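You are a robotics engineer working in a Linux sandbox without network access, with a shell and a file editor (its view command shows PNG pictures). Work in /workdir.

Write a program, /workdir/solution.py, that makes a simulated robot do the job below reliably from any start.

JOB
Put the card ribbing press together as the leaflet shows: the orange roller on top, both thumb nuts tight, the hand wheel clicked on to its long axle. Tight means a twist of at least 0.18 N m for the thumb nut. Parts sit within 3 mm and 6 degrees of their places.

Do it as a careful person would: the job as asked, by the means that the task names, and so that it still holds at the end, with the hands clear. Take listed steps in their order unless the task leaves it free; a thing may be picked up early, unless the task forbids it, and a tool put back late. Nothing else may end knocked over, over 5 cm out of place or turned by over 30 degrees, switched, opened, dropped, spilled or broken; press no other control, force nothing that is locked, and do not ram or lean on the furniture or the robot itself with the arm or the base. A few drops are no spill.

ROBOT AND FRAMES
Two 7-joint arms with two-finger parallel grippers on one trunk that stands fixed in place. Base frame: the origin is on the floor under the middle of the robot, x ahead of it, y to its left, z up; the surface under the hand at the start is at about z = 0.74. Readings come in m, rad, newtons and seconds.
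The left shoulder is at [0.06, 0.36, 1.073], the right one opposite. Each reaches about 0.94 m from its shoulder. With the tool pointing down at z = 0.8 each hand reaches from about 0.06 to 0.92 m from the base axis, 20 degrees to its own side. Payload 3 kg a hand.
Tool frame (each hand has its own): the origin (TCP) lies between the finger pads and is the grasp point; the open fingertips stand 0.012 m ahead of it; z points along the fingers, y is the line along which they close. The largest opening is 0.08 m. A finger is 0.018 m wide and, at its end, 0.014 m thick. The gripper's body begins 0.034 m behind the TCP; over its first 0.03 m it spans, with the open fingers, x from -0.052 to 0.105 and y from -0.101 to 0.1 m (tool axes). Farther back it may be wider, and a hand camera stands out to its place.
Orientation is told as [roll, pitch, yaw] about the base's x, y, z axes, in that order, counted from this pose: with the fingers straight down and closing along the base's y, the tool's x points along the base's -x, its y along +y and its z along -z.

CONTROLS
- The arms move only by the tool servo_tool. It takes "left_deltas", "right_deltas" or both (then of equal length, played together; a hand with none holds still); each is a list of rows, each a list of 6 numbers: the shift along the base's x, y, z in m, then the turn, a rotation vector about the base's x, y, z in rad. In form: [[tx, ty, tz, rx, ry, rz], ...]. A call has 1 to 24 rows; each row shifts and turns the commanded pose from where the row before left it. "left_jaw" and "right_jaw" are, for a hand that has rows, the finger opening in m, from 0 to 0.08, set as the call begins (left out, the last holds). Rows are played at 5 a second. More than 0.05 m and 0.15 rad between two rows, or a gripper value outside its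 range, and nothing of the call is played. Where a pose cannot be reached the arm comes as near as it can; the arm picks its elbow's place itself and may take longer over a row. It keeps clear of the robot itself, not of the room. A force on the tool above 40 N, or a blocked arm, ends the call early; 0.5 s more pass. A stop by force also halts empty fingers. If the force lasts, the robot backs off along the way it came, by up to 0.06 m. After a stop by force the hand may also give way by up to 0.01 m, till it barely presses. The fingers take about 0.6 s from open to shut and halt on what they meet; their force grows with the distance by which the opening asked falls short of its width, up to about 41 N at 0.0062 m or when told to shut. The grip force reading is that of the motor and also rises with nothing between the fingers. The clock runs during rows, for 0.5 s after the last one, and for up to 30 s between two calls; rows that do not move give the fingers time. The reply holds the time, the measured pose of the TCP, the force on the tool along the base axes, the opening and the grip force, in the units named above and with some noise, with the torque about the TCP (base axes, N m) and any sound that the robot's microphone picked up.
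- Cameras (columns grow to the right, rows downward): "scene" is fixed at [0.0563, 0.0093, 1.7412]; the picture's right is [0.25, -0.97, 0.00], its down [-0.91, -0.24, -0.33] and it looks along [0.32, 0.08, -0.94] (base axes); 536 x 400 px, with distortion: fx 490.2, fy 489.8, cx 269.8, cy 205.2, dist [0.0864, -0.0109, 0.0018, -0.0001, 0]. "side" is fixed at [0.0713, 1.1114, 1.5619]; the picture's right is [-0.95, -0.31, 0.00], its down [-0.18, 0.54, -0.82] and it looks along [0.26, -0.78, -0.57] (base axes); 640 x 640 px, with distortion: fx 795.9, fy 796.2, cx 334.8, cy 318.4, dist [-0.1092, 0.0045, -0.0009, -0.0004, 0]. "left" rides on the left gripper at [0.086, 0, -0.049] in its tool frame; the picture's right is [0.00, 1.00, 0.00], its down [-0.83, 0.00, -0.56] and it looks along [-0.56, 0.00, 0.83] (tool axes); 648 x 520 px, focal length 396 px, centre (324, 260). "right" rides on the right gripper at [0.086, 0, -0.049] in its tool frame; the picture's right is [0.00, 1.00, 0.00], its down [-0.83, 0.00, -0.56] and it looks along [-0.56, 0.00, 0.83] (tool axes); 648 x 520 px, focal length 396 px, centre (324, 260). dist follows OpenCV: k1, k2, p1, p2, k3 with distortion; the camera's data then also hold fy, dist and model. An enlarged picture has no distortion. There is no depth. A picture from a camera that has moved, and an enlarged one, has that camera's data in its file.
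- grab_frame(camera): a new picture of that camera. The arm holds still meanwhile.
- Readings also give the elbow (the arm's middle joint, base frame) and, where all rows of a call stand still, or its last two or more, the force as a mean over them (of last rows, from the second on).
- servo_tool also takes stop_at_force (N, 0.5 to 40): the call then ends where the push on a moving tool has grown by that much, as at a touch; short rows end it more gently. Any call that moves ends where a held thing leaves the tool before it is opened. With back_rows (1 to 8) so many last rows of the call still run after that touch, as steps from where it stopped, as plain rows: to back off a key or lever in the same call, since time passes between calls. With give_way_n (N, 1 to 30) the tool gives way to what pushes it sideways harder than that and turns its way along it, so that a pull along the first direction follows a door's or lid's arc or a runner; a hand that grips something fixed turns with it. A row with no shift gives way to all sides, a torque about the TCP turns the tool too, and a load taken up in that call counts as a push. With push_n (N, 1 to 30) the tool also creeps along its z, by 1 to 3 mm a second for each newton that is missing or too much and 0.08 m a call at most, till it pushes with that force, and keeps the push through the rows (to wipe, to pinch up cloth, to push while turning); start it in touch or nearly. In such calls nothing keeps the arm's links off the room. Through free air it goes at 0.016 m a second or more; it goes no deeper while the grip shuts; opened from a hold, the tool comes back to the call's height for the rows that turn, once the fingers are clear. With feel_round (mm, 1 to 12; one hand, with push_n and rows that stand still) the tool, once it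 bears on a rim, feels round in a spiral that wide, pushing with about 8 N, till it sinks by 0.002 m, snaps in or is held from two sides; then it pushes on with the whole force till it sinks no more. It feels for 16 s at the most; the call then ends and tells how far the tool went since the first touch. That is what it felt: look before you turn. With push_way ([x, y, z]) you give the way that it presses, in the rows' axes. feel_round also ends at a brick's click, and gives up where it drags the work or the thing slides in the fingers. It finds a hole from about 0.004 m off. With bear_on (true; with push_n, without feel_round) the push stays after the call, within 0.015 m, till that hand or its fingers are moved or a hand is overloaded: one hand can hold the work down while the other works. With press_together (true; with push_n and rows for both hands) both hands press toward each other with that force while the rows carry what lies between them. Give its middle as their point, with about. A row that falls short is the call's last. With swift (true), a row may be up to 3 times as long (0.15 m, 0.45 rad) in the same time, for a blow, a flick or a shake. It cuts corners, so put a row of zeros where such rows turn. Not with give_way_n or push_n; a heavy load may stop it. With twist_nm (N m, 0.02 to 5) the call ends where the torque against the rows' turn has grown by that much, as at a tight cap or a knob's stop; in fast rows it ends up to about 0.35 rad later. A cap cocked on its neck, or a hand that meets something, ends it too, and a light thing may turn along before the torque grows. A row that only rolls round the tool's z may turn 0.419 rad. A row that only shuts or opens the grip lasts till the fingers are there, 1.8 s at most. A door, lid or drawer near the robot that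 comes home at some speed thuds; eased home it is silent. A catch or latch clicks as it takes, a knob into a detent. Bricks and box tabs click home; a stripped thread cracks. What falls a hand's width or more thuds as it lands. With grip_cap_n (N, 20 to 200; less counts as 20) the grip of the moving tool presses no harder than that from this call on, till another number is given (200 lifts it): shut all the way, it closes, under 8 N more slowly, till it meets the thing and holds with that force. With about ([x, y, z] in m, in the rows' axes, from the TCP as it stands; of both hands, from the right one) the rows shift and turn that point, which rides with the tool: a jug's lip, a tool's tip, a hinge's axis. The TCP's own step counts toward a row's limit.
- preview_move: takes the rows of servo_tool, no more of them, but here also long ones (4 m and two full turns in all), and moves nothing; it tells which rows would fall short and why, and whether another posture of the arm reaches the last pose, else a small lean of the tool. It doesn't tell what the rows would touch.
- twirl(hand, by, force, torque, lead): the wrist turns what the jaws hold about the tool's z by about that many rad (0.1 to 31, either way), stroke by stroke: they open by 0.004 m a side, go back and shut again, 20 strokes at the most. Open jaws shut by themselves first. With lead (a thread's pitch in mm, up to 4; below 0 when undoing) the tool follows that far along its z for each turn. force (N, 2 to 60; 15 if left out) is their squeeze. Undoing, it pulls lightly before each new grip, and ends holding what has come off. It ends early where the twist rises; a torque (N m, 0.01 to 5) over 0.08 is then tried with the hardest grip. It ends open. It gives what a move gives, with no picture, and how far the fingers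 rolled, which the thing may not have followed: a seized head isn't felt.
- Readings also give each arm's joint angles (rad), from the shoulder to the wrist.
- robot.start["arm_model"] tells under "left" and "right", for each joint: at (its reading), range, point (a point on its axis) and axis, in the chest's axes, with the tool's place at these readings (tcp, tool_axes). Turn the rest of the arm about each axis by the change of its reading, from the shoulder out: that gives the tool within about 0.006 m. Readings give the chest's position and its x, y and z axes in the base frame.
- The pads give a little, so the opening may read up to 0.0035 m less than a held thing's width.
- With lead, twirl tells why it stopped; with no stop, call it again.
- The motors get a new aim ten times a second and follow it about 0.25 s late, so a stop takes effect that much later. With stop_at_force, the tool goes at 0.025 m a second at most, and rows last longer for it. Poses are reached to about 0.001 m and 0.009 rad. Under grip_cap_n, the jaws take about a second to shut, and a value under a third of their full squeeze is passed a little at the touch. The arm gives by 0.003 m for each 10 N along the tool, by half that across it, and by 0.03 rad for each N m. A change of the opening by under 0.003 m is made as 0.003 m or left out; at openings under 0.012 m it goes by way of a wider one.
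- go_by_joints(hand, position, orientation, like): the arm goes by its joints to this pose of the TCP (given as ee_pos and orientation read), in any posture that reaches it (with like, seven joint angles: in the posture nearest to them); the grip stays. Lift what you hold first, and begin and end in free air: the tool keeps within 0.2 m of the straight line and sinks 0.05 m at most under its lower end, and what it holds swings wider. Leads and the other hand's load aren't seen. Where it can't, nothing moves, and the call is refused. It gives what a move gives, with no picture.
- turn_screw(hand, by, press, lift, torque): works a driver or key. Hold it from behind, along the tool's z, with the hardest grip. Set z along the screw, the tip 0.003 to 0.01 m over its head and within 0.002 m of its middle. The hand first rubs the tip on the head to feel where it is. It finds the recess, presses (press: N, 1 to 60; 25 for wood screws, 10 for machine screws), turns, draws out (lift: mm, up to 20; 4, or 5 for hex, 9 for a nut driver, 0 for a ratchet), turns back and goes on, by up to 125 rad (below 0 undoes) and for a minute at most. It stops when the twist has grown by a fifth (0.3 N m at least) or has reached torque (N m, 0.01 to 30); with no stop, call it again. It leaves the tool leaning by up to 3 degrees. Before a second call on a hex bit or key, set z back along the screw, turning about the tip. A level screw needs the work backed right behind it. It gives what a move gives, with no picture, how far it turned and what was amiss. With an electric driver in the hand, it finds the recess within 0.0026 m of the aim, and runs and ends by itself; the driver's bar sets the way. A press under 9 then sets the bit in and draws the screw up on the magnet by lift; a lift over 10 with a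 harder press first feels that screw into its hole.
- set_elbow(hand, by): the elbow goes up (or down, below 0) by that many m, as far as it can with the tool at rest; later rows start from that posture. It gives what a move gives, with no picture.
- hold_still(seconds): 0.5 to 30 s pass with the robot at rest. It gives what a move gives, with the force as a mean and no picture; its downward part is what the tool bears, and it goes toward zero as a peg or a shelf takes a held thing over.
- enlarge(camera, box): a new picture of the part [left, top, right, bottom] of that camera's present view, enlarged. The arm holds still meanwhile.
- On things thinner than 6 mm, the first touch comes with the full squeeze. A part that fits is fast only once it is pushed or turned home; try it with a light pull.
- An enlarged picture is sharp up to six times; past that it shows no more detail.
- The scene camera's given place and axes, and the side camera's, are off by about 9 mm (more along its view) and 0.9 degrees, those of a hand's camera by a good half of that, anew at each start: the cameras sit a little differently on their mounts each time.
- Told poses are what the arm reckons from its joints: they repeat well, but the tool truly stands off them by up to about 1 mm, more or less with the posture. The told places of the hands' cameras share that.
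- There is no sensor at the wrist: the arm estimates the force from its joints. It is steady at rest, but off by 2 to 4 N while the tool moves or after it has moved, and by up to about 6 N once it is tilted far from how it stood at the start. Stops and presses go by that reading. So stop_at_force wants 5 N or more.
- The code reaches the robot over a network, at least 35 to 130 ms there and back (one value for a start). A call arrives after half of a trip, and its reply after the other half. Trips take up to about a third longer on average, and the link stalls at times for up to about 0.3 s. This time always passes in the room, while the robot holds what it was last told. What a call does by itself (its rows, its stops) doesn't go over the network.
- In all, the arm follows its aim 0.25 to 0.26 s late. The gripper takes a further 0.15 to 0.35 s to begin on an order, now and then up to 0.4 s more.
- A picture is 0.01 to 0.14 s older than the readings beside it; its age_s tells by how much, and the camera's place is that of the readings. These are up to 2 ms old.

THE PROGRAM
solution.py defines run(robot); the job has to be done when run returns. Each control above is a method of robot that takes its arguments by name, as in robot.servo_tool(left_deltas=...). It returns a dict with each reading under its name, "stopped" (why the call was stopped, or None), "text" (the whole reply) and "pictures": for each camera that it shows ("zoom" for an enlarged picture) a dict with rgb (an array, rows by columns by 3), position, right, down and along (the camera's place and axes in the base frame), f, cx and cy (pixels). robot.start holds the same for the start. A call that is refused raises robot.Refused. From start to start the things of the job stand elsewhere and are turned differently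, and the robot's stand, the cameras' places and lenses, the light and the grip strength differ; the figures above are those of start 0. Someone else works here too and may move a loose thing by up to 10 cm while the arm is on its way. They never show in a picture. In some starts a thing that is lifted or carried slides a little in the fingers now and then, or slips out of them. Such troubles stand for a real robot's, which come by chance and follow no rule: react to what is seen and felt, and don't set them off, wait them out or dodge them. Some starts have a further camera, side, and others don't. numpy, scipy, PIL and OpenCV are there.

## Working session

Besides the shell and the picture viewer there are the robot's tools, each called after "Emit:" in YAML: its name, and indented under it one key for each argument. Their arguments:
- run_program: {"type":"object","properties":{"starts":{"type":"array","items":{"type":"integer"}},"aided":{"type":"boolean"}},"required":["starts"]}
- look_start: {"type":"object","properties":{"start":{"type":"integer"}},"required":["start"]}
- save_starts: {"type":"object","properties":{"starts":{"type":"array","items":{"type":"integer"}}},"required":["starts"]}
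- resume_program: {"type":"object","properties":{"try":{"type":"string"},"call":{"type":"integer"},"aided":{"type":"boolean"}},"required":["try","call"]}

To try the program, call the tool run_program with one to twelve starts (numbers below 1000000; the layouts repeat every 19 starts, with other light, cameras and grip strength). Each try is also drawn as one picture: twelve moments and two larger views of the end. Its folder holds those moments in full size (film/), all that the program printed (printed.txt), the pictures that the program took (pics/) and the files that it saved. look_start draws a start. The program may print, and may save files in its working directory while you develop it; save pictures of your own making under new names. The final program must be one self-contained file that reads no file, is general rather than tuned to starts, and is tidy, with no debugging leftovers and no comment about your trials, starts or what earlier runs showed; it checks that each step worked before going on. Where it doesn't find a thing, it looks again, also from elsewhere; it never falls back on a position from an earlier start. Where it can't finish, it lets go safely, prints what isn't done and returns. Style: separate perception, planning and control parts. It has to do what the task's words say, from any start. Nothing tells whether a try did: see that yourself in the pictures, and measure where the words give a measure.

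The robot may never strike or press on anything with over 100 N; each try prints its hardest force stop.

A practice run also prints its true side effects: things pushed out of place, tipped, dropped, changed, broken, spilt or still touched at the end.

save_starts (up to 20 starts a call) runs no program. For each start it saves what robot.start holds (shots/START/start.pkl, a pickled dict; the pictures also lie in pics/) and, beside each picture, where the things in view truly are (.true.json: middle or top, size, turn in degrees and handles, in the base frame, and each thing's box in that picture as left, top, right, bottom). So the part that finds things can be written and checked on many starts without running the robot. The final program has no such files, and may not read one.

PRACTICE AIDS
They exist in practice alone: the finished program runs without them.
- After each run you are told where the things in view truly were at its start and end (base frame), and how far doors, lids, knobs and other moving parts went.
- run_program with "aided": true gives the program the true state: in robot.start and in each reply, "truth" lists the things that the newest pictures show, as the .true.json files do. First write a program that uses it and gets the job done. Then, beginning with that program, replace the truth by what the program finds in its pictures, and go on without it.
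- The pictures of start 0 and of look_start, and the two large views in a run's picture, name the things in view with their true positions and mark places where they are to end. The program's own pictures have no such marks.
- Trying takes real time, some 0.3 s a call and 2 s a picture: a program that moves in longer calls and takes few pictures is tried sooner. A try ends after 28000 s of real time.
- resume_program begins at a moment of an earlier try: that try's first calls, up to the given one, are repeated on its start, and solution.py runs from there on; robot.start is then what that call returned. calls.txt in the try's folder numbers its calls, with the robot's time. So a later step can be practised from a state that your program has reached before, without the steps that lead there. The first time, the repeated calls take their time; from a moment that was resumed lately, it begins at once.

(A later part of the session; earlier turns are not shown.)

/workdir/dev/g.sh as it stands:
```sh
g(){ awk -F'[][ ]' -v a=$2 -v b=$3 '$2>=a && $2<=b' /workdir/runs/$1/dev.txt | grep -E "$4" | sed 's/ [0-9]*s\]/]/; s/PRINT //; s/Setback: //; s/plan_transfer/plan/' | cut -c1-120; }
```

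View /workdir/view/m.png

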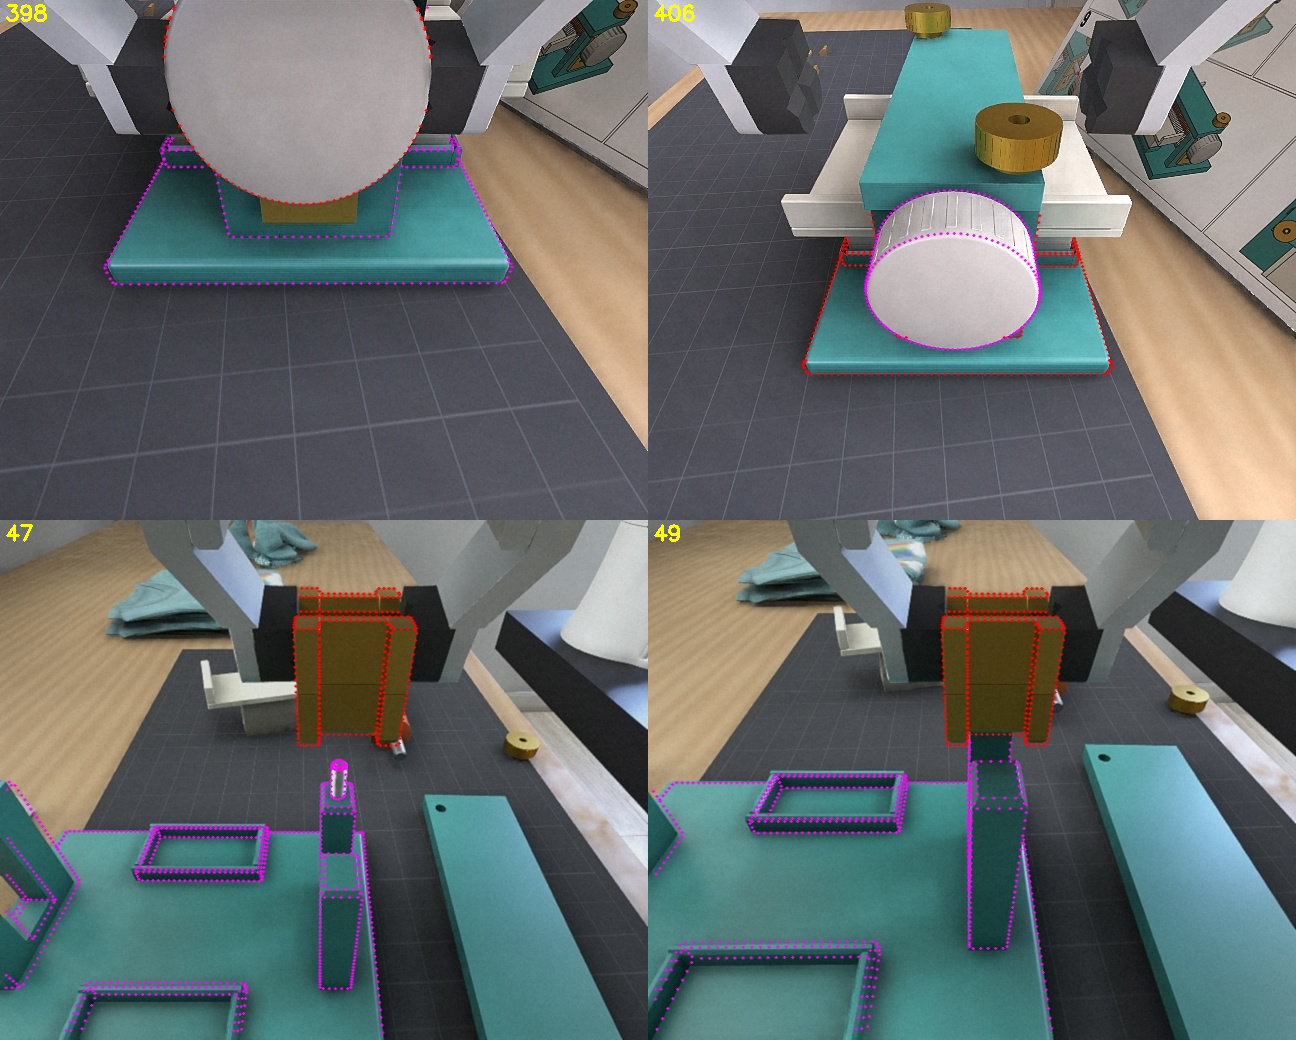

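```bash
cd /workdir && cat src/a_geometry.py && sed -n 1,107p src/b_models.py && sed -n 170,260p src/b_models.py
```

```text
"""Assembles the card ribbing press with two arms.

The file has five parts: geometry, the models of the kit, perception, planning and control.
Lengths are in metres unless marked as millimetres. A pose is a 4 x 4 matrix.
"""
import contextlib
import copy
import itertools
from dataclasses import dataclass
from functools import lru_cache

import cv2
import numpy as np
from scipy.linalg import block_diag
from scipy.spatial import ConvexHull, cKDTree
from scipy.spatial.distance import cdist
from scipy.spatial.transform import Rotation

MM = 0.001
DEG = np.pi / 180
HANDS = ("left", "right")


# ======================================================================================
# Geometry
# ======================================================================================

def unit(v):
    v = np.asarray(v, float)
    return v / np.maximum(np.linalg.norm(v, axis=-1, keepdims=True), 1e-12)


def pose_of(position=(0, 0, 0), rotation=np.eye(3)):
    pose = np.eye(4)
    pose[:3, :3] = rotation
    pose[:3, 3] = position
    return pose


def shift(x=0.0, y=0.0, z=0.0):
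    return pose_of((x, y, z))


def turn(x=0.0, y=0.0, z=0.0):
    return pose_of(rotation=cv2.Rodrigues(np.array([x, y, z], float))[0])


def nudge(six):
    """The pose given by a shift and a rotation vector."""
    return shift(*six[:3]) @ turn(*six[3:])


def nudges(*values):
    """All poses that combine these values of the three shifts and the three turns."""
    six = np.stack(np.meshgrid(*values), axis=-1).reshape(-1, 6)
    poses = np.tile(np.eye(4), (len(six), 1, 1))
    poses[:, :3, 3], poses[:, :3, :3] = six[:, :3], Rotation.from_rotvec(six[:, 3:]).as_matrix()
    return poses


def either_way(reach, step):
    return np.arange(-round(reach / step), round(reach / step) + 1) * step


def rotvec(rotation):
    return Rotation.from_matrix(rotation[:3, :3]).as_rotvec()


def as_six(pose):
    return np.r_[pose[:3, 3], rotvec(pose)]


def inverse(pose):
    return pose_of(-pose[:3, :3].T @ pose[:3, 3], pose[:3, :3].T)


def apply(pose, points):
    return np.asarray(points) @ pose[:3, :3].T + pose[:3, 3]


def distance(a, b):
    return float(np.linalg.norm(a[:3, 3] - b[:3, 3]))


def angle(a, b):
    return float(np.arccos(np.clip((np.sum(a[:3, :3] * b[:3, :3]) - 1) / 2, -1, 1)))


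def swing(a, b):
    """The least rotation that takes the direction a to the direction b."""
    axis = np.cross(a, b)
    by = np.arctan2(np.linalg.norm(axis), np.dot(a, b))
    if np.linalg.norm(axis) < 1e-9:
        axis = np.cross(a, np.eye(3)[np.argmin(np.abs(a))])
    return turn(*(unit(axis) * by))


def raised(pose, by):
    return shift(z=by) @ pose


def blend(a, b, share):
    """The pose that lies this share of the way from a to b."""
    rotation = turn(*(share * rotvec(b @ inverse(a)))) @ a
    return pose_of(a[:3, 3] + share * (b[:3, 3] - a[:3, 3]), rotation[:3, :3])


def box(xs, ys, zs):
    """The corners of a box given in millimetres."""
    return np.array(list(itertools.product(xs, ys, zs)), float) * MM


def lathe(profile, centre=(0, 0), sides=48):
    """The corners of a round solid about z, given as (radius, z) pairs in millimetres."""
    a = np.arange(sides) * 2 * np.pi / sides
    rings = [np.c_[centre[0] + r * np.cos(a), centre[1] + r * np.sin(a), np.full(sides, z)]
             for r, z in profile]
    return np.vstack(rings) * MM


class Solid:
    """A convex body: the planes that bound it and its edges."""

    def __init__(self, corners):
        hull = ConvexHull(corners)
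        self.corners = corners
        self.triangles = hull.simplices
        self.planes = np.unique(hull.equations.round(7), axis=0)
        self.middle = corners.mean(axis=0)
        self.radius = np.linalg.norm(corners - self.middle, axis=1).max()
        normals = hull.equations[:, :3]
        self.edges = [(*np.delete(hull.simplices[i], k), normals[i], normals[j])
                      for i, neighbours in enumerate(hull.neighbors) for k, j in enumerate(neighbours)
                      if j > i and normals[i] @ normals[j] < 0.9999]

    def gap(self, points):
        """How far the points lie outside (negative: inside)."""
        return (points @ self.planes[:, :3].T + self.planes[:, 3]).max(axis=1)

    def hides(self, points, eye, margin):
        """Which points the solid, grown by the margin, hides from the eye."""
        rays = eye - points
        along = np.clip(np.sum((self.middle - points) * rays, axis=1) / np.sum(rays * rays, axis=1), 0, 1)
        near = np.linalg.norm(points + along[:, None] * rays - self.middle, axis=1) < self.radius + 2 * margin
        start = points[near] @ self.planes[:, :3].T + self.planes[:, 3] - margin
        slope = rays[near] @ self.planes[:, :3].T + 1e-12
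        crossing = -start / slope
        enter = np.where(slope < 0, crossing, 0).max(axis=1, initial=0)
        leave = np.where(slope > 0, crossing, 1).min(axis=1, initial=1)
        near[near] = enter < leave
        return near


class Shape:
    """A union of convex solids with points along all the edges that a camera could see.

    holes are the rims of round holes: (x, y, z, radius, up) in millimetres, up being +1 or -1.
    tolerance tells how far the real edges, which are rounded, may show off these.
    """

    def __init__(self, solids, holes=(), spacing=1.5 * MM, tolerance=0.4 * MM):
        self.tolerance = tolerance
        self.solids = [Solid(corners) for corners in solids]
        self.corners = np.vstack(solids)
        self.low, self.high = self.corners.min(axis=0), self.corners.max(axis=0)
        self.radius = np.linalg.norm(self.corners, axis=1).max()
        edges = [(s.corners[a], s.corners[b], m, n) for s in self.solids for a, b, m, n in s.edges]
        rows = self._along(edges, spacing)
        rows = rows[self._exposed(*rows.transpose(1, 0, 2))]
        for x, y, z, radius, up in holes:
            rim = lathe([(radius, z)], (x, y), sides=24)
            face = np.array([0.0, 0.0, up])
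            rim_edges = [(a, b, face, 0 * face) for a, b in zip(rim, np.roll(rim, 1, axis=0))]
            rows = np.vstack([rows, self._along(rim_edges, spacing)])
        self._rows = rows
        self.keep_edges(slice(None))

    def keep_edges(self, which):
        self.points, steps, self.normal_a, self.normal_b = self._rows[which].transpose(1, 0, 2)
        self.tangents, self.lengths = unit(steps), np.linalg.norm(steps, axis=1)
        self.sharp = np.sum(self.normal_a * self.normal_b, axis=1) < np.cos(25 * DEG)

    @staticmethod
    def _along(edges, spacing):
        rows = []
        for a, b, m, n in edges:
            count = max(1, round(np.linalg.norm(b - a) / spacing))
            rows += [(a + (b - a) * (i + 0.5) / count, (b - a) / count, m, n) for i in range(count)]
        return np.array(rows)

    def _exposed(self, points, steps, normal_a, _):
        """Leaves out edges that are buried, or that only join two solids in one flat face."""
        across = np.cross(unit(steps), normal_a)
        filled = sum(self.gap(points + 0.1 * MM * (np.cos(a) * normal_a + np.sin(a) * across)) < 0
                     for a in (np.arange(24) + 0.02) * np.pi / 12)
        joined = sum(solid.gap(points) < 0.01 * MM for solid in self.solids) > 1
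        return ~joined | ((np.abs(filled - 12) > 1) & (filled < 22))

    def gap(self, points):
        return np.min([solid.gap(points) for solid in self.solids], axis=0)

    def hides(self, points, eye, margin):
        hidden = np.zeros(len(points), bool)
        for solid in self.solids:
            hidden |= solid.hides(points, eye, margin)
        return hidden

    def seen_from(self, eye):
        """The indices of the edge points that show from the eye, and which of them are outline."""
        rays = unit(eye - self.points)
        a, b = np.sum(self.normal_a * rays, axis=1), np.sum(self.normal_b * rays, axis=1)
        outline = a * b < 0
        index = np.flatnonzero(outline | (self.sharp & (np.maximum(a, b) > 0.05)))
        index = index[~self.hides(self.points[index], eye, -0.03 * MM)]
        return index, outline[index]


# ======================================================================================
# Models of the kit and of the hand (dimensions in millimetres)
# ======================================================================================

TABLE_HEIGHT = 0.74
BOARD_HALF = np.array([170, 430]) * MM
BOARD_THICKNESS = 8 * MM
MAT_THICKNESS = 1.2 * MM
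NUT_PITCH = 1.0
HALF_TURN = turn(z=np.pi)
UP = np.array([0.0, 0.0, 1.0])


def prism(outline, ys):
    return np.array([(x, y, z) for x, z in outline for y in ys], float) * MM


def frame_shape():
    insets = [(3 * (1 - np.cos(a)), 3 * (1 - np.sin(a))) for a in np.linspace(0, np.pi / 2, 5)]
    base = np.vstack([box((i - 95, 95 - i), (i - 68, 68 - i), (2 + j, 14 - j)) for i, j in insets])
    half = [box((68, 82), (-10.5, 10.5), (14, 24)),
            lathe([(2.9, 90.5), (2.9, 106.2), (2.1, 107)], (75, 19.5), sides=16)]
    for s in (1, -1):
        half += [np.vstack([box((68, 82), (s * 10.5, s * 28.5), (14, 88.2)),
                            box((69.5, 80.5), (s * 12, s * 27), (90.5,))]),
                 box((-34.65, 34.65), (46.5 + s * 17.05, 46.5 + s * 15.3), (14, 22.1)),
                 box((s * 34.65, s * 32.9), (31.2, 61.8), (14, 22.1))]
    return Shape([base] + half + [corners * (-1, -1, 1) for corners in half], spacing=3 * MM)


def block_shape():
    solids = []
    for xs, y in (((-7.6, 7.6), 10), ((7.6, 13), 15), ((-7.6, -13), 15)):
        solids.append(box(xs, (-y, y), (-15, -0.5)))
        solids += [np.vstack([box(xs, (s * 5.4, s * y), (-0.5, 12)), box(xs, (s * 7.2, s * y), (15,))])
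                   for s in (1, -1)]
    return Shape(solids)


def platform_shape():
    walls = [box((s * 51.4, s * 57), (-24.9, 24.9), (15, 28.6)) for s in (1, -1)]
    return Shape([box((-30, 30), (-12.5, 12.5), (-29, 10.4)), box((-57, 57), (-24.9, 24.9), (10.4, 15))] + walls,
                 spacing=2 * MM, tolerance=0.7 * MM)


def roller_shape(long_end):
    axles = [lathe([(4.8, s * 60), (4.8, s * (end - 1.5)), (3.3, s * end)], sides=24)
             for s, end in ((1, long_end), (-1, 90))]
    return Shape([lathe([(14.45, -60), (14.45, 60)])] + axles)


def plate_shape():
    return Shape([box((-88, 88), (-28, 28), (-2, 8))] + [box((s * 69, s * 81), (-9, 9), (-8, -2)) for s in (1, -1)],
                 holes=[(s * 75, s * 19.5, z, 3.65, up) for s in (1, -1) for z, up in ((8, 1), (-2, -1))],
                 spacing=2.5 * MM)


def nut_shape():
    return Shape([lathe([(13.05, -3), (13.05, 7)]), lathe([(8, -7), (8, -3)], sides=32)],
                 holes=[(0, 0, 7, 3.35, 1), (0, 0, -7, 3.35, -1)], spacing=1.2 * MM)


def wheel_shape():
    profile = [(26.2, -11), (26.2, 7.7), (26, 8.5), (25.5, 9), (24.7, 9.3), (13, 10.6), (1, 11)]
    return Shape([lathe(profile)], holes=[(0, 0, -11, 5.35, -1)])


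def finger_shape():
    """The finger on the tool's +y side, with its pad at y = 0."""
    tip = [(8.8, 8.2), (7.6, 10.5), (4.5, 11.85)]
    outline = [(s * x, z) for s in (1, -1) for x, z in [(8.8, -5.8)] + tip]
    solids = [prism(outline, (1.6, 9.5)), prism(outline, (9.52, 14.4)),
              np.vstack([box((-8.8, 8.8), (8.2, 15.4), (-5.8,)), box((-10.5, 10.5), (18, 25.3), (-23,))])]
    for s in (1, -1):
        corner = [(s * x, z) for x, z in tip]
        solids += [np.vstack([prism([(s * g, -5.8), (s * 8.8, -5.8), (s * g, 3 - g), (s * 8.8, 3 - g)], (y,))
                              for g, y in ((0, 1.6), (2.25, 0))]),
                   np.vstack([prism([(s * g, 11.85), (s * g, 3 + g), (s * 8.8, 3 + g)] + corner, (y,))
                              for g, y in ((0, 1.6), (2.25, 0))])]
    return Shape(solids, spacing=0.8 * MM)


def surface_points(solids, spacing):
    """Points spread over the faces of solids, for tests of clearance."""
    points = []
    for solid in solids:
        for a, b, c in solid.corners[solid.triangles]:
            n = int(max(np.linalg.norm(b - a), np.linalg.norm(c - a), np.linalg.norm(c - b)) / spacing) + 1
            i, j = np.triu_indices(n + 1)
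            points.append(a + np.outer(i, b - a) / n + np.outer(n - j, c - a) / n)
    points = np.vstack([solid.corners for solid in solids] + points)
    return points[np.unique(np.round(points / spacing), axis=0, return_index=True)[1]]


@dataclass(eq=False)
class Hold:
    """A way to take a part: where the middle of the pads goes and along which axis they close."""
    point: tuple
    axis: tuple
    width: float
    cost: float = 0.0
    for_seating: bool = True


@dataclass(eq=False)

# Things that only stand in the way. A cradle has the axes of the part in it, x pointing up.
BOARD = Kind("board", Shape([box((-170, 170), (-430, 430), (-1, 0))], spacing=8 * MM), spacing=50 * MM)
LEAFLET = Kind("leaflet", Shape([prism([(0, 8), (0.5, 7.7), (150, 265), (150.5, 264.7)], (-210, 210))], spacing=6 * MM),
               spacing=50 * MM)
LEAFLET_SPACE = Kind("space round the leaflet", Shape([box((5 * k - 8, 200), (-218, 218), (0, 17 + 8.6 * k))
                                                       for k in range(30)], spacing=1), spacing=1)
ROLLER_CRADLE = Kind("cradle", Shape([box((-17, -6), (-18, 18), (s * 30, s * 47)) for s in (1, -1)]))
WHEEL_CRADLE = Kind("cradle", Shape([box((-28, -12), (s * 10, s * 28), (-12, 12)) for s in (1, -1)]))
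CRADLES = {GREY_ROLLER: ROLLER_CRADLE, ORANGE_ROLLER: ROLLER_CRADLE, WHEEL: WHEEL_CRADLE}

# The hand, in the tool's axes.
FINGER = finger_shape()
PAD_MIDDLE, FINGERTIP = 3 * MM, 12 * MM
WIDEST_OPENING = 0.08
POINTING_DOWN = pose_of(rotation=np.diag([-1.0, 1.0, -1.0]))
HAND_BODY = np.array([[(-21, -102, -98), (21, 102, -34.5)], [(-53, -19, -86), (-21, 19, -47)],
                      [(66, -16, -86), (106, 16, -46)], [(21, -8, -102), (70, 8, -66)],
                      [(-55, -90, -290), (55, 90, -98)]]) * MM
FINGER_BODY = np.array([[(-8.8, 0, -6), (8.8, 14.5, 9)], [(-6, 0, 9), (6, 14.5, 12.2)],
                        [(-10, 8, -15), (10, 21, -6)], [(-10.5, 11, -35), (10.5, 26.5, -15)]]) * MM


def hand_boxes(opening):
    """The hand as boxes, each given by its lowest and its highest corner."""
    finger = FINGER_BODY + (0, opening / 2, 0)
    return np.vstack([finger, np.sort(finger * (1, -1, 1), axis=1), HAND_BODY])


@lru_cache(maxsize=None)
def hand_points(opening):
    solids = [Solid(box(*corners.T / MM)) for corners in hand_boxes(opening)]
    return np.vstack([surface_points(solids[:8], 3 * MM), surface_points(solids[8:-1], 5 * MM),
                      surface_points(solids[-1:], 15 * MM)])


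def finger_poses(opening):
    return [shift(y=opening / 2), HALF_TURN @ shift(y=opening / 2)]


@dataclass(eq=False)
class Seat:
    """Where a part belongs, in the frame's axes."""
    kind: Kind
    pose: np.ndarray
    depth: float  # how far the part goes in after it first meets the frame
    slides: tuple = (0,)  # the heights from which it may be left to slide home, in millimetres

    @property
    def way_out(self):
        return self.pose[:3, 2] if self.kind is WHEEL else UP


def pair_of_seats(kind, place, depth, slides=(0,), lying=False):
    """A seat, and its twin on the other side of the frame."""
    pose = shift(*np.multiply(place, MM)) @ turn(y=np.pi / 2 * lying)
    return [Seat(kind, side @ pose, depth * MM, slides) for side in (np.eye(4), HALF_TURN)]


LOWER_BLOCK_SEATS = pair_of_seats(BLOCK, (75, 0, 39), 66.5, (0, 26, 30, 34, 40))
GREY_ROLLER_SEATS = pair_of_seats(GREY_ROLLER, (0, 0, 44), 50, (0, 4, 8), lying=True)[:1]
PLATFORM_SEATS = pair_of_seats(PLATFORM, (0, 46.5, 43), 18, (0, 4, 8))
UPPER_BLOCK_SEATS = pair_of_seats(BLOCK, (75, 0, 69), 36.5, (0, 4, 10))
ORANGE_ROLLER_SEATS = pair_of_seats(ORANGE_ROLLER, (0, 0, 74), 20, (0, 4), lying=True)
PLATE_SEATS = pair_of_seats(PLATE, (0, 0, 92.5), 16.5)[:1]
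NUT_SEATS = pair_of_seats(NUT, (75, 19.5, 107.5), 6.5)
WHEEL_SEATS = pair_of_seats(WHEEL, (103, 0, 74), 16, lying=True)


@dataclass(eq=False)
class Thing:
    kind: Kind
    pose: np.ndarray
    seat: Seat = None  # once it is built in

    @property
    def position(self):
        return self.pose[:3, 3]

    @property
    def body(self):
        return self.kind.shape, self.pose

    def is_near(self, other, gap):
        """Whether it could come within this gap of another thing, were they turned toward each other."""
        return (other is not self
                and distance(self.pose, other.pose) < self.kind.shape.radius + other.kind.shape.radius + gap)
```

```bash
cd /workdir && sed -n 1,290p src/d_planning.py
```

```text
# ======================================================================================
# Planning
# ======================================================================================

STEEPEST_TOOL = 77 * DEG
FINGER_ROOM = 5 * MM
HOVER = 0.07
STAND_OFF = 0.12
STOPOVER_COST = 2.0
AWKWARD = 3.5
WRIST_BALL = lathe([(0, -90), (45, -80), (75, -50), (90, 0)], sides=24)


class Arm:
    """The kinematics of one arm. All methods work on many poses at once."""

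    EASY_POSTURE = np.array([0, 0.3, 0, 2.0, 0, 0.85, 0])

    def __init__(self, name, model, chest):
        self.name = name
        self.zero = np.array(model["at"])
        self.points = apply(chest, model["point"])
        self.axes = unit(model["axis"]) @ chest[:3, :3].T
        self.tool = chest @ pose_of(model["tcp"], Rotation.from_matrix(model["tool_axes"]).as_matrix().T)
        self.low, self.high = np.array(model["range"]).T + [[0.12], [-0.12]]
        self.low[3] = 0.7  # a straighter elbow has no reach left to give
        self.low[5] = 0.05  # a straight wrist may flip over
        self.roll_sense = np.sign(self.axes[6] @ self.tool[:3, 2])
        self.far_shoulder = self.points[0] * (1, -1, 1)
        self.shunned = []  # poses that the arm has failed to reach

    def forward(self, joints):
        """The tool's poses, and a point on each joint's axis with the axis."""
        moved = np.tile(np.eye(4), (len(joints), 1, 1))
        points, axes = [], []
        for point, axis, by in zip(self.points, self.axes, (joints - self.zero).T):
            points.append(moved[:, :3, :3] @ point + moved[:, :3, 3])
            axes.append(moved[:, :3, :3] @ axis)
            twist = np.zeros((4, 4))
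            twist[:3, :3], twist[:3, 3] = np.cross(np.eye(3), axis), np.cross(point, axis)
            by = by[:, None, None]
            moved = moved @ (np.eye(4) + np.sin(by) * twist + (1 - np.cos(by)) * (twist @ twist))
        return moved @ self.tool, np.stack(points, axis=1), np.stack(axes, axis=1)

    def solve(self, poses):
        """Joint angles for the poses, with the elbow near the upright plane, and which poses they reach."""
        joints = np.tile(self.EASY_POSTURE, (len(poses), 1))
        wrist = poses[:, :3, 3] - 0.2 * poses[:, :3, 2] - self.points[0]
        bearing = np.arctan2(wrist[:, 1], wrist[:, 0])
        yaw = np.arctan2(-poses[:, 0, 1] - poses[:, 1, 0], poses[:, 1, 1] - poses[:, 0, 0])
        joints[:, 0] = bearing * np.sign(self.axes[0, 2])
        joints[:, 6] = (bearing - yaw) * self.roll_sense
        leaning = np.array([0, 0, 4, 0, 1, 0, 0]) * 1e-5
        for damping in np.geomspace(0.03, 1e-4, 14):
            tools, points, axes = self.forward(joints)
            slopes = np.concatenate([np.cross(axes, tools[:, None, :3, 3] - points), 0.3 * axes], axis=2)
            errors = np.c_[poses[:, :3, 3] - tools[:, :3, 3],
                           0.15 * np.cross(tools[:, :3, :3], poses[:, :3, :3], axis=1).sum(axis=2)]
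            steps = np.linalg.solve(slopes @ slopes.transpose(0, 2, 1) + np.diag(leaning + damping),
                                    slopes @ errors[..., None] - (leaning * joints)[..., None])[..., 0]
            joints += steps / np.maximum(np.abs(steps).max(axis=1, keepdims=True) / 0.5, 1)
        middle = (self.low[6] + self.high[6]) / 2
        joints[:, 6] = (joints[:, 6] - middle + np.pi) % (2 * np.pi) + middle - np.pi
        return joints, np.linalg.norm(errors, axis=1) < 1.5 * MM

    def strain(self, poses, terrain):
        """How awkward each pose is for the arm: nothing when easy, infinite when out of reach."""
        joints, reached = self.solve(poses)
        spare = np.minimum(joints - self.low, self.high - joints)
        cost = np.sum(np.clip(1 - spare / 0.4, 0, 1) ** 2, axis=1) + 0.3 * joints[:, 2] ** 2 + 0.1 * joints[:, 4] ** 2
        wrists = np.tile(np.eye(4), (len(poses), 1, 1))
        wrists[:, :3, 3] = self.forward(joints)[1][:, 5]
        elbow_room = np.linalg.norm([wrists[:, :3, 3], poses[:, :3, 3] - 0.21 * poses[:, :3, 2]] - self.far_shoulder,
                                    axis=2).min(axis=0) - 0.255
        cost += np.clip(1 - elbow_room / 0.055, 0, 1)
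        for shunned in self.shunned:
            cost += 4 * (np.linalg.norm((poses - shunned)[:, :3] * (0.1, 0.1, 0.1, 1), axis=(1, 2)) < 0.09)
        reached &= (spare.min(axis=1) > 0) & (elbow_room > 0) & (terrain.headroom(WRIST_BALL, wrists, 9 * MM) > 0)
        return np.where(reached, cost + 0.02 * joints[:, 6] ** 2, np.inf)

    def spine(self, pose):
        """Points along the middle of the arm, from the elbow to the flange."""
        points = self.forward(self.solve(pose[None])[0])[1][0]
        corners = [points[3], points[5], apply(pose, (0, 0, -0.24)), apply(pose, (0, 0, -0.13))]
        return np.vstack([np.linspace(a, b, 8) for a, b in zip(corners, corners[1:])])


class Terrain:
    """How high things stand over each spot of the table."""

    CELL = 1.5 * MM
    COARSE_CELL = 10 * CELL
    CORNER = np.array([0.0, -0.9])

    def __init__(self, scene, without=()):
        self.floor, self.failed_grips = scene.floor, scene.failed_grips
        unexplored = scene.floor + 0.04
        self.heights = np.full((800, 1200), unexplored, np.float32)
        rim = box((-200, 200), (-455, 455), (0,))
        self._paint(apply(scene.board, rim), scene.floor - BOARD_THICKNESS)
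        for part in scene.parts:
            self._paint(part.position + lathe([(part.kind.shape.radius / MM + 50, 0)]), scene.floor - BOARD_THICKNESS)
        solids = [apply(thing.pose, solid.corners) for thing in scene.fixtures + scene.parts
                  if thing not in without for solid in thing.kind.shape.solids]
        for corners in sorted(solids, key=lambda corners: corners[:, 2].max()):
            self._paint(corners, corners[:, 2].max())
        self._grown = {}

    def _paint(self, corners, height):
        cells = np.round(((corners[:, :2] - self.CORNER) / self.CELL - 0.5)[:, ::-1] * 16).astype(np.int32)
        cv2.fillConvexPoly(self.heights, cv2.convexHull(cells), float(height), shift=4)

    def headroom(self, points, poses, berth=CELL):
        """For each pose, how far the points stay above all that lies within the berth of them."""
        size = 2 * round(berth / self.CELL) + 1
        if size not in self._grown:
            self._grown[size] = cv2.dilate(self.heights, cv2.getStructuringElement(cv2.MORPH_ELLIPSE, (size, size)))
        heights, room = self._grown[size], [np.zeros(0)]
        for start in range(0, len(poses), 100):
            some = np.float32(poses[start:start + 100])
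            x, y, z = (some[:, :3, :3] @ np.float32(points.T) + some[:, :3, 3:]).transpose(1, 0, 2)
            i, j = (np.clip((a - corner) / self.CELL, 0, count - 1).astype(int)
                    for a, corner, count in zip((x, y), self.CORNER, heights.shape))
            room.append((z - heights[i, j]).min(axis=1))
        return np.concatenate(room)

    def open_space(self):
        """Three coarse maps: how far it is to anything but bare board, to a tall thing, and to the board's edge."""
        above = self.heights - self.floor
        return [cv2.distanceTransform(np.uint8(~mask), cv2.DIST_L2, 5)[::10, ::10] * self.CELL
                for mask in (np.abs(above) > MM, above > 0.045, above < -MM)]


# ---------- Choosing a hand and a grip

@dataclass(eq=False)
class Grip:
    hold: Hold
    tool: np.ndarray  # in the part's axes
    cost: float = 0.0

    @property
    def opening(self):
        return self.hold.width * MM + 2 * FINGER_ROOM


@dataclass
class Transfer:
    """A part's way from one pose to another in one grip."""
    cost: float
    arm: Arm = None
    part: Thing = None
    grip: Grip = None
    source: np.ndarray = None
    target: np.ndarray = None
    seat: Seat = None  # None if the part is only put down, to be taken anew
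    slide: float = 0.0
    onward: "Transfer" = None  # how the other hand takes the part over at the target, if it does


def cheapest(transfers):
    return min(transfers, key=lambda transfer: transfer.cost, default=Transfer(np.inf))


def meets_hand(points, tool, opening, margin):
    """Whether any of the points lies within the margin of the hand."""
    points, boxes = apply(inverse(tool), points)[:, None], hand_boxes(opening)
    return np.all((points > boxes[:, 0] - margin) & (points < boxes[:, 1] + margin), axis=2).any()


@lru_cache(maxsize=None)
def grips_of(kind, holds=None):
    """Every grip in which the hand does not run into the part itself."""
    grips = []
    depths = ((PAD_MIDDLE, 0.0), (PAD_MIDDLE + 4 * MM, 0.9))
    for hold, side, lean, (depth, cost) in itertools.product(holds or kind.holds, (1, -1), range(0, 360, 15), depths):
        y = side * np.array(hold.axis, float)
        z = turn(*(lean * DEG * y))[:3, 2]
        grip = Grip(hold, pose_of(np.multiply(hold.point, MM) - depth * z, np.c_[np.cross(y, z), y, z]),
                    hold.cost + cost)
        if not meets_hand(kind.cloud, grip.tool, (hold.width + 4) * MM, 0.3 * MM):
            grips.append(grip)
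    return grips


def grip_costs(arms, terrain, poses, grips, berths=((1.5 * MM, np.inf), (4.5 * MM, 0.6), (9 * MM, 0.2))):
    """What it costs to hold a part: a table by arm, pose of the part and grip."""
    tools = np.array(poses)[:, None] @ np.array([grip.tool for grip in grips])
    lean, slant = np.arccos(np.clip(-tools[..., 2, 2], -1, 1)), np.abs(tools[..., 2, 1])
    costs = np.where((lean < STEEPEST_TOOL) & (slant < 0.55), 1.5 * lean ** 2 + 3 * slant ** 2, np.inf)
    openings = np.array([grip.opening for grip in grips])
    for opening in set(openings):
        for berth, cost in berths:
            which = np.isfinite(costs) & (openings == opening)
            costs[which] += np.where(terrain.headroom(hand_points(opening), tools[which], berth) < MM, cost, 0)
    costs = np.array([costs] * len(arms))
    for (arm, table), height in itertools.product(zip(arms, costs), (0, HOVER)):
        which = np.isfinite(table)
        table[which] += arm.strain(raised(tools[which], height), terrain) / 2
    return costs


def fit_for_seating(kind, grip):
    """The wheel needs a hand that leans away from the press; a nut, an upright hand."""
    if kind is WHEEL:
        return -0.75 < grip.tool[2, 2] < -0.2 and grip.tool[2, 0] > 0
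    return grip.hold.for_seating and (kind is not NUT or grip.tool[2, 2] < -0.99)


def seat_costs(arms, terrain, frame, seats):
    """Where a part may be let go, as (pose, seat, slide), and the table of costs for these."""
    grips = grips_of(seats[0].kind)
    targets = [(raised(like, slide * MM), seat, slide * MM)
               for seat in seats for slide in seat.slides for like in seat.kind.likes(frame @ seat.pose)]
    costs = grip_costs(arms, terrain, [pose for pose, _, _ in targets], grips)
    costs += [[3 * slide / seat.depth] for _, seat, slide in targets]
    return targets, costs + [0 if fit_for_seating(seats[0].kind, grip) else np.inf for grip in grips]


def pick_costs(arms, terrain, part):
    """The poses that the part may be taken to have, and the table of costs for taking it up."""
    sources, grips = part.kind.likes(part.pose), grips_of(part.kind)
    costs = grip_costs(arms, terrain, sources, grips) + [grip.cost for grip in grips]
    for failed in terrain.failed_grips:
        tools = inverse(failed) @ np.array(sources)[:, None] @ np.array([grip.tool for grip in grips])
        costs += 3 * ((np.linalg.norm(tools[..., :3, 3], axis=-1) < 8 * MM) & (tools[..., 2, 2] > np.cos(20 * DEG))
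                      & (np.abs(tools[..., 1, 1]) > np.cos(20 * DEG)))
    return sources, costs


def best_transfer(arms, terrain, part, targets, leaving):
    """The best way to bring the part to one of the targets, given the costs of leaving it there."""
    sources, taking = pick_costs(arms, terrain, part)
    total = taking.min(axis=1) + leaving.min(axis=1, initial=np.inf)
    a, g = np.unravel_index(total.argmin(), total.shape)
    if not np.isfinite(total[a, g]):
        return Transfer(np.inf)
    return Transfer(total[a, g], arms[a], part, grips_of(part.kind)[g], sources[taking[a, :, g].argmin()],
                    *targets[leaving[a, :, g].argmin()])


def free_spots(terrain, kind, count):
    """Places on the board with room for a part, roomiest and handiest for both arms first."""
    room, elbow_room, _ = terrain.open_space()
    enough = room > 0.5 * kind.shape.radius + 0.01
    places = terrain.CORNER + np.argwhere(enough) * terrain.COARSE_CELL
    merit = (np.minimum(room[enough], 0.1) + np.minimum(elbow_room[enough], 0.12)
             - 0.2 * np.linalg.norm(places - (0.5, 0), axis=1))
    spots = []
    for place in places[np.argsort(-merit)]:
        if len(spots) < count and all(np.linalg.norm(place - spot) > 0.06 for spot in spots):
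            spots.append(place)
    return spots


def resting_poses(terrain, kind, rests):
    """Poses at which a part can be put down on the board with one of these sides up."""
    poses = []
    for spot, rest in itertools.product(free_spots(terrain, kind, 8), rests):
        lying = swing(unit(rest), UP)
        height = terrain.floor - (kind.shape.corners @ lying[2, :3]).min()
        yaws = range(0, 360, 45) if abs(rest[2]) < 1 else [0] if kind.round else range(0, 180, 30)
        poses += [shift(*spot, height) @ turn(z=yaw * DEG) @ lying for yaw in yaws]
    return [pose for pose, room in zip(poses, terrain.headroom(kind.cloud, poses, 9 * MM)) if room > -MM]


def plan_stopover(arms, terrain, part, seating, rests):
    """The best way to put a part down so that it can be seated after one or two new grips."""
    kind, grips = part.kind, grips_of(part.kind)
    places = resting_poses(terrain, kind, rests)
    if not places:
        return Transfer(np.inf)
    poses = [like for place in places for like in kind.likes(place)]
    holding = grip_costs(arms, terrain, poses, grips).reshape(len(arms), len(places), -1, len(grips))
    onward = seating
    for _ in range(2):
        from_here = (holding + onward[:, None, None] + [grip.cost for grip in grips]).min(axis=(0, 2, 3))
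        leaving = holding + STOPOVER_COST + from_here[:, None, None]
        onward = np.minimum(seating, leaving.min(axis=(1, 2)))
    return best_transfer(arms, terrain, part, [(pose,) for pose in poses], leaving.reshape(len(arms), -1, len(grips)))


def plan_setting_aside(arms, scene, part):
    """The best way to move a part to where it is easy to take later."""
    anyhow = np.zeros((len(arms), len(grips_of(part.kind))))
    return plan_stopover(arms, Terrain(scene, [part]), part, anyhow, part.kind.rests[:1])
```

```bash
cd /workdir && sed -n 290,570p src/d_planning.py
```

```text
def has_room(scene, tool, opening):
    return Terrain(scene).headroom(hand_points(opening), [tool], 0)[0] > MM


def can_place(arm, scene, grip, pose):
    return np.isfinite(grip_costs([arm], Terrain(scene), [pose], [grip], berths=((0, np.inf),))).all()


def plan_putting_down(arm, scene, kind, grip, tool):
    """Where on the board to lay a part that the tool holds in this grip: flat if it can be, else as it hangs."""
    terrain, hanging = Terrain(scene), tool @ inverse(grip.tool)
    for rests in (kind.rests[:1], kind.rests, [-grip.tool[:3, 2]]):
        poses = [like for place in resting_poses(terrain, kind, rests) for like in kind.likes(place)]
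        costs = grip_costs([arm], terrain, raised(np.array(poses), 3 * MM), [grip]).ravel() if poses else []
        if np.isfinite(costs).any():
            return poses[np.argmin(costs)]
    return raised(hanging, -terrain.headroom(kind.cloud, [hanging])[0])


def taking_cost(arms, scene, part, without=()):
    return pick_costs(arms, Terrain(scene, [part, *without]), part)[1].min()


def hovering_costs(arm, terrain, tools):
    """What it costs to have the hand at each of these poses in free air, and to draw it back from there."""
    costs = np.where(terrain.headroom(hand_points(WIDEST_OPENING)[::7], tools, 0.03) > 0.02, 0, np.inf)
    for back in (0, STAND_OFF):
        which = np.isfinite(costs)
        costs[which] += arm.strain(tools[which] @ shift(z=-back), terrain) / 2
    return costs


def plan_handover(arms, scene, part):
    """The best way to turn over a part that lies upside down: one hand passes it to the other, which faces it."""
    kind, terrain = part.kind, Terrain(scene, [part])
    sources, taking = pick_costs(arms, terrain, part)
    a, s, g = np.unravel_index(taking.argmin(), taking.shape)
    grip, plans = grips_of(kind)[g], []
    tools = np.array([shift(*spot, scene.floor + height) @ turn(z=yaw * DEG) @ turn(x=np.pi / 2) @ turn(z=roll * DEG)
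                      for spot in free_spots(terrain, kind, 8) for height in (0.12, 0.17, 0.23)
                      for yaw in (-30, 0, 30, 150, 180, 210) for roll in range(0, 360, 30)])
    giving = taking[a, s, g] + hovering_costs(arms[a], terrain, tools) + 10 * (tools[:, 2, 3] - scene.floor)
    meetings, giving = tools[np.isfinite(giving)] @ inverse(grip.tool), giving[np.isfinite(giving)]
    for like, second in itertools.product(kind.likes(np.eye(4)), grips_of(kind) if len(meetings) else ()):
        tool = like @ second.tool
        if (second.hold.for_seating and tool[:3, 2] @ kind.rests[0] < -0.99 and tool[:3, 2] @ grip.tool[:3, 2] < -0.85
                and not meets_hand(apply(tool, hand_points(second.hold.width * MM)),
                                   grip.tool, grip.hold.width * MM, 2.5 * MM)):
            costs = giving + second.cost + hovering_costs(arms[1 - a], terrain, meetings @ tool)
            meeting = meetings[costs.argmin()]
            plans.append(Transfer(costs.min(), arms[a], part, grip, sources[s], meeting,
                                  onward=Transfer(0, arms[1 - a], part, second, meeting @ like)))
    return cheapest(plans)


def plan_transfer(arms, scene, parts, seats, extra_costs=np.zeros((1, 1))):
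    """The next move toward filling one of the seats with one of the parts.

    What lies on a part is set aside first. A part goes straight to its seat if that is easy, else by a stopover
    or by the other hand. Failing that, a neighbour makes room.
    """
    best = cheapest(plan_setting_aside(arms, scene, other) for part in parts for other in scene.lying_on(part))
    if np.isfinite(best.cost):
        return best
    targets, seating = seat_costs(arms, Terrain(scene, parts), scene.frame.pose, seats)
    seating = seating + extra_costs[:, None]
    terrains = {part: Terrain(scene, [part]) for part in parts}
    best = cheapest(best_transfer(arms, terrains[part], part, targets, seating) for part in parts)
    sides = seats[0].kind.rests
    for rests, bearable in ((sides[:1], AWKWARD), (sides, 100)):
        if best.cost > bearable:
            best = cheapest([best] + [plan_stopover(arms, terrains[part], part, seating.min(axis=1), rests)
                                      for part in parts])
    if not np.isfinite(best.cost):
        best = cheapest(plan_handover(arms, scene, part) for part in parts)
    if np.isfinite(best.cost):
        return best
    return cheapest(plan_setting_aside(arms, scene, other) for part in parts for other in scene.loose()
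                    if other.is_near(part, 0.12)
                    and taking_cost(arms, scene, part, [other]) < taking_cost(arms, scene, part) - 1)


def pressing_grips(part):
    """Ways to set the fingertips on top of a part as it lies; they straddle one that could roll."""
    points = apply(part.pose, part.kind.cloud)
    top = points[np.linalg.norm(points[:, :2] - part.position[:2], axis=1) < 0.012, 2].max()
    tip = inverse(part.pose) @ shift(*part.position[:2], top)
    hold = Hold(tuple(tip[:3, 3] / MM), tuple(tip[:3, 1]), 0)
    tools = [tip @ turn(z=yaw * DEG) @ turn(y=lean * DEG) @ POINTING_DOWN @ shift(z=-FINGERTIP)
             for yaw in range(0, 360, 15) for lean in (0, 15, -15, 30, -30)]
    return [Grip(hold, tool) for tool in tools if not part.kind.round or abs(tool[2, 1]) < 0.3]


def plan_dragging(arms, scene, wanted):
    """The best way to draw a part that no grip can take, or its neighbour, to where it can be taken."""
    plans = []
    for part in [wanted] + [part for part in scene.loose() if part.is_near(wanted, 0.02)]:
        terrain, grips = Terrain(scene, [part]), pressing_grips(part)
        for length, bearing in itertools.product((0.02, 0.04, 0.07), range(0, 360, 30)):
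            way = length * turn(z=bearing * DEG)[:3, 0]
            poses = [shift(*share * way) @ part.pose for share in (0, 0.35, 0.7, 1, 1.3)]
            if (terrain.headroom(part.kind.cloud, poses[1:]).min() < -4 * MM
                    or not scene.on_table(apply(poses[-1], part.kind.cloud)).all()):
                continue
            costs = grip_costs(arms, terrain, poses[:-1], grips).mean(axis=1)
            a, g = np.unravel_index(costs.argmin(), costs.shape)
            if np.isfinite(costs[a, g]):
                later, moved = copy.copy(scene), Thing(part.kind, poses[-2])
                later.parts = [moved if other is part else other for other in scene.parts]
                if part is wanted:  # if no drag frees it, one that leads away from the frame is a beginning
                    then = min(taking_cost(arms, later, moved), 20 + 1 / distance(moved.pose, scene.frame.pose))
                else:
                    then = taking_cost(arms, later, wanted)
                plans.append(Transfer(costs[a, g] + 5 * length + part.kind.round + then, arms[a], part, grips[g],
                                      part.pose, moved.pose))
    return cheapest(plans)


def parts_shut_in(arms, scene, seats):
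    """The loose parts that could be taken now, but hardly once the seats are filled."""
    later = scene.with_filled(seats)
    return [part for part in scene.loose() if distance(part.pose, scene.frame.pose) < 0.24
            and part.kind is not seats[0].kind
            and taking_cost(arms, later, part, scene.loose()) > max(AWKWARD, taking_cost(arms, scene, part) + 0.5)]


# ---------- Both hands at the frame, for the wheel

BRACING_HOLDS = tuple(Hold((x, 0, 4.5), (0, 1, 0), 56) for x in (-45, -25, 0))


def plan_brace(arm, scene, seat, other_arm, other_tool, least_gap=0.0):
    """How to hold the press by its top plate while the other hand pushes the wheel on to this seat."""
    grips = grips_of(PLATE, BRACING_HOLDS)
    plate = scene.frame.pose @ turn(z=np.pi * (seat.pose[0, 3] < 0)) @ PLATE_SEATS[0].pose
    costs = grip_costs([arm], Terrain(scene), [plate], grips)[0, 0]
    other_spine = other_arm.spine(other_tool)
    other_hand = cKDTree(apply(other_tool, hand_points(WIDEST_OPENING)))
    for g in np.flatnonzero(np.isfinite(costs)):
        tool = plate @ grips[g].tool
        between_arms = cdist(arm.spine(tool), other_spine).min() - 0.16
        between_hands = other_hand.query(apply(tool, hand_points(grips[g].opening)[::5]))[0].min()
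        gap = min(between_arms, between_hands)
        costs[g] += grips[g].cost + (30 * max(0.09 - gap, 0) if gap > least_gap else np.inf)
    g = costs.argmin()
    return Transfer(costs[g], arm, scene.frame, grips[g], plate)


def bracing_costs(arms, scene, seat):
    """What it costs the other arm to hold the press: a table by the arm and the grip that push the wheel on."""
    finished = scene.with_filled(PLATFORM_SEATS + PLATE_SEATS + NUT_SEATS)
    finished.parts = [finished.frame] + finished.built_in
    targets, seating = seat_costs(arms, Terrain(finished), scene.frame.pose, [seat])
    costs = np.full((len(arms), len(grips_of(WHEEL))), np.inf)
    for a, g in np.argwhere(np.isfinite(seating.min(axis=1))):
        tool = targets[seating[a, :, g].argmin()][0] @ grips_of(WHEEL)[g].tool
        costs[a, g] = plan_brace(arms[1 - a], finished, seat, arms[a], tool, least_gap=0.03).cost
    return costs


def wheel_end(arms, scene):
    """The index of the end of the frame at which the wheel is easier to push on."""
    def cost(seat):
        later = copy.copy(scene)
        later.parts = [scene.frame] + scene.built_in + scene.loose(WHEEL)
        return plan_transfer(arms, later, scene.loose(WHEEL), [seat], bracing_costs(arms, scene, seat)).cost

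    return int(np.argmin([cost(seat) for seat in WHEEL_SEATS]))


# ---------- Viewpoints and paths

def plan_lookout(arm, scene, x, y):
    """A pose for looking over the board from this far off its middle, or from as near to that as the arm gets."""
    tools = np.array([shift(max(scene.board[0, 3] + x - back, 0.36), scene.board[1, 3] + y,
                            scene.floor + 0.47 - back / 2)
                      @ turn(y=14 * DEG - 1.5 * back) @ POINTING_DOWN for back in np.arange(0, 0.3, 0.02)])
    return tools[np.argmax(arm.strain(tools, Terrain(scene)) < 0.6)]


def plan_way_in(kind, source, grip):
    """The direction from which the open fingers come to a part: from above, unless the part itself is in the way."""
    tool, points = source @ grip.tool, apply(source, kind.cloud)
    for share in (0, 0.3, 0.6, 1):
        way = unit((1 - share) * unit(UP - tool[2, 1] * tool[:3, 1]) - share * tool[:3, 2])
        if not any(meets_hand(points, shift(*back * way) @ tool, grip.opening, min(back / 7, 3.5 * MM))
                   for back in np.arange(0.005, 0.045, 0.005)):
            break
    return way


def edges_in_sight(scene, thing, tools, mount, carried):
    """For each pose of the tool, how many of the thing's edges show past what the tool carries."""
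    view = View({"rgb": np.zeros((*PICTURE_SIZE[::-1], 3)), "f": FOCAL_LENGTH, "cx": PICTURE_SIZE[0] / 2,
                 "cy": PICTURE_SIZE[1] / 2}, mount)
    counts = []
    for tool in tools:
        view.pose, view.blockers = tool @ mount, [(shape, tool @ pose) for shape, pose in carried]
        counts.append(len(visible_edges(*thing.body, view, scene.around(thing))))
    return np.array(counts)


def plan_viewpoints(arm, scene, thing, mount, carried, reach):
    """Poses of the empty tool from which its camera looks at the thing from this far, the best first."""
    tools = nudges(0, 0, 0, 0, 0, np.arange(0, 360, 40) * DEG) @ POINTING_DOWN
    tools[:, :3, 3] = thing.position - tools[:, :3, :3] @ apply(mount, (0, -0.1 * reach, reach))
    strain = arm.strain(tools, Terrain(scene))
    tools, strain = tools[np.isfinite(strain)], strain[np.isfinite(strain)]
    return list(tools[np.argsort(-edges_in_sight(scene, thing, tools, mount, carried) / (3 + strain))])


def plan_peek(arm, scene, tool, mount, carried):
    """The pose near this one from which the camera sees enough of the frame past what the tool carries."""
    sideways = unit(tool[:3, 1] * (1, 1, 0))
    tools = np.array([shift(*by * sideways + abs(by) / 2 * UP) @ tool
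                      for by in (0, 0.04, -0.04, 0.08, -0.08, 0.12, -0.12)])
    edges = np.minimum(edges_in_sight(scene, scene.frame, tools, mount, carried), 110)
    return tools[np.argmax(edges * np.isfinite(arm.strain(tools, Terrain(scene))))]


def even_sweep(arm, start, goal):
    """Poses from the start to the goal along which the joints turn evenly."""
    ends = arm.solve(np.array([start, goal]))[0]
    count = int(max(distance(start, goal) / 0.02, np.abs(ends[1] - ends[0]).max() / 0.08)) + 2
    poses = arm.forward(np.linspace(*ends, count))[0]
    first, last = inverse(poses[0]) @ start, inverse(poses[-1]) @ goal
    return np.array([pose @ blend(first, last, share) for pose, share in zip(poses, np.linspace(0, 1, count))])


def lifted_clear(terrain, points, poses, least, clearance, climb):
    """The poses at the least heights, or as much higher as the points need to clear the board and all on it."""
    over_things = poses[:, 2, 3] - terrain.headroom(points, poses, 0.02) + 0.02
    over_board = terrain.floor + clearance - (poses[:, 2, :3] @ points.T).min(axis=1)
    steps, lifted = np.arange(len(poses)), poses.copy()
    lifted[:, 2, 3] = (np.max([least, over_things, over_board], axis=0)
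                       - climb * np.abs(steps - steps[:, None])).max(axis=1)
    return lifted


def plan_path(arm, terrain, points, start, goal):
    """Poses that lead the empty hand up, well over all that stands in the way, and down to the goal."""
    poses = even_sweep(arm, start, goal)
    return [*lifted_clear(terrain, points, poses, np.linspace(start[2, 3], goal[2, 3], len(poses)), 0.075, 0.012), goal]


def open_routes(terrain, radius, start, goal, count):
    """Curves between two spots; first those along which a thing of this radius would fall on open board."""
    room, from_tall, from_edge = terrain.open_space()
    danger = 0.3 + sum(weight * np.clip(1 - gap / wanted, 0, 1) for gap, wanted, weight
                       in ((room, 0.03 + radius / 2, 1), (from_tall, 0.08, 1.5), (from_edge, 0.09, 2.5)))
    s = np.linspace(0, 1, count)[:, None]
    bends = np.array(list(itertools.product(either_way(0.2, 0.05), repeat=4))) * min(1.0, count / 20)
    routes = start + s * (goal - start) + 3 * s * (1 - s) * ((1 - s) * bends[:, None, :2] + s * bends[:, None, 2:])
    middles = ((routes[:, 1:] + routes[:, :-1]) / 2 - terrain.CORNER) / terrain.COARSE_CELL
    strides = np.linalg.norm(np.diff(routes, axis=1), axis=2)
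    return routes[np.argsort(np.sum(strides * (sample(danger.T, middles) + 5 * strides), axis=1))]


def plan_carry(arm, terrain, points, load, start, goal):
    """Poses that lead a hand with a part to the goal, low and over open board, where a slip does least harm."""
    poses = even_sweep(arm, start, goal)
    plain = (poses @ load.pose)[:, :2, 3]
    least = np.r_[start[2, 3], np.zeros(len(poses) - 2), goal[2, 3]]
    routes = open_routes(terrain, load.kind.shape.radius, plain[0], plain[-1], len(poses))
    for route in [*routes[[0, 3, 10, 30, 100]], plain]:
        path = np.array([shift(*aside) @ pose for aside, pose in zip(route - plain, poses)])
        path = lifted_clear(terrain, points, path, least, 0.025, 0.025)
        strain = arm.strain(path, terrain)
        if strain.max() < max(strain[0], strain[-1]) + 0.6:
            break
    return [*path, goal]
```

```bash
cd /workdir/dev; . g.sh; g 040_start167 55 90 "left the tool|Setback|plan|stopped|slipped|heard"; cat x_steps.py; cat build.py
```

```text
[65]   stopped: stopped in row 22 (right hand): the held thing left the tool; the commanded pose is now the measured one
[65] stopped in row 22 (right hand): the held thing left the tool
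def _EXPERIMENT(robot):
    f=Fitter(robot); f.free_hands(); f.look_again()
    for _ in range(_N): f.persist(f.fit_next_part,f.look_again)
"""build.py [final] | [resume RUN CALL] [extra.py]"""
import glob,sys,pickle
a=sys.argv[1:]
s=''.join(open(f).read() for f in sorted(glob.glob('/workdir/src/[a-y]_*.py')))
if a[:1]!=['final']:
    s+=open('/workdir/dev/tail.py').read()
    st=None
    if a[:1]==['resume']:
        st=[x for x in pickle.load(open(f'/workdir/runs/{a[1]}/log.pkl','rb'))['states'] if x['call']==int(a[2])][-1]; a=a[3:]
    s+=f'_RESUME={st!r}\n'
    for f in a: s+=open(f).read() if f.endswith('.py') else f+'\n'
compile(s,'solution.py','exec'); open('/workdir/solution.py','w').write(s)
```

```bash
cd /workdir && python dev/build.py resume 040_start167 65 dev/x_steps.py '_N=2'
```

```text
(no output)
```

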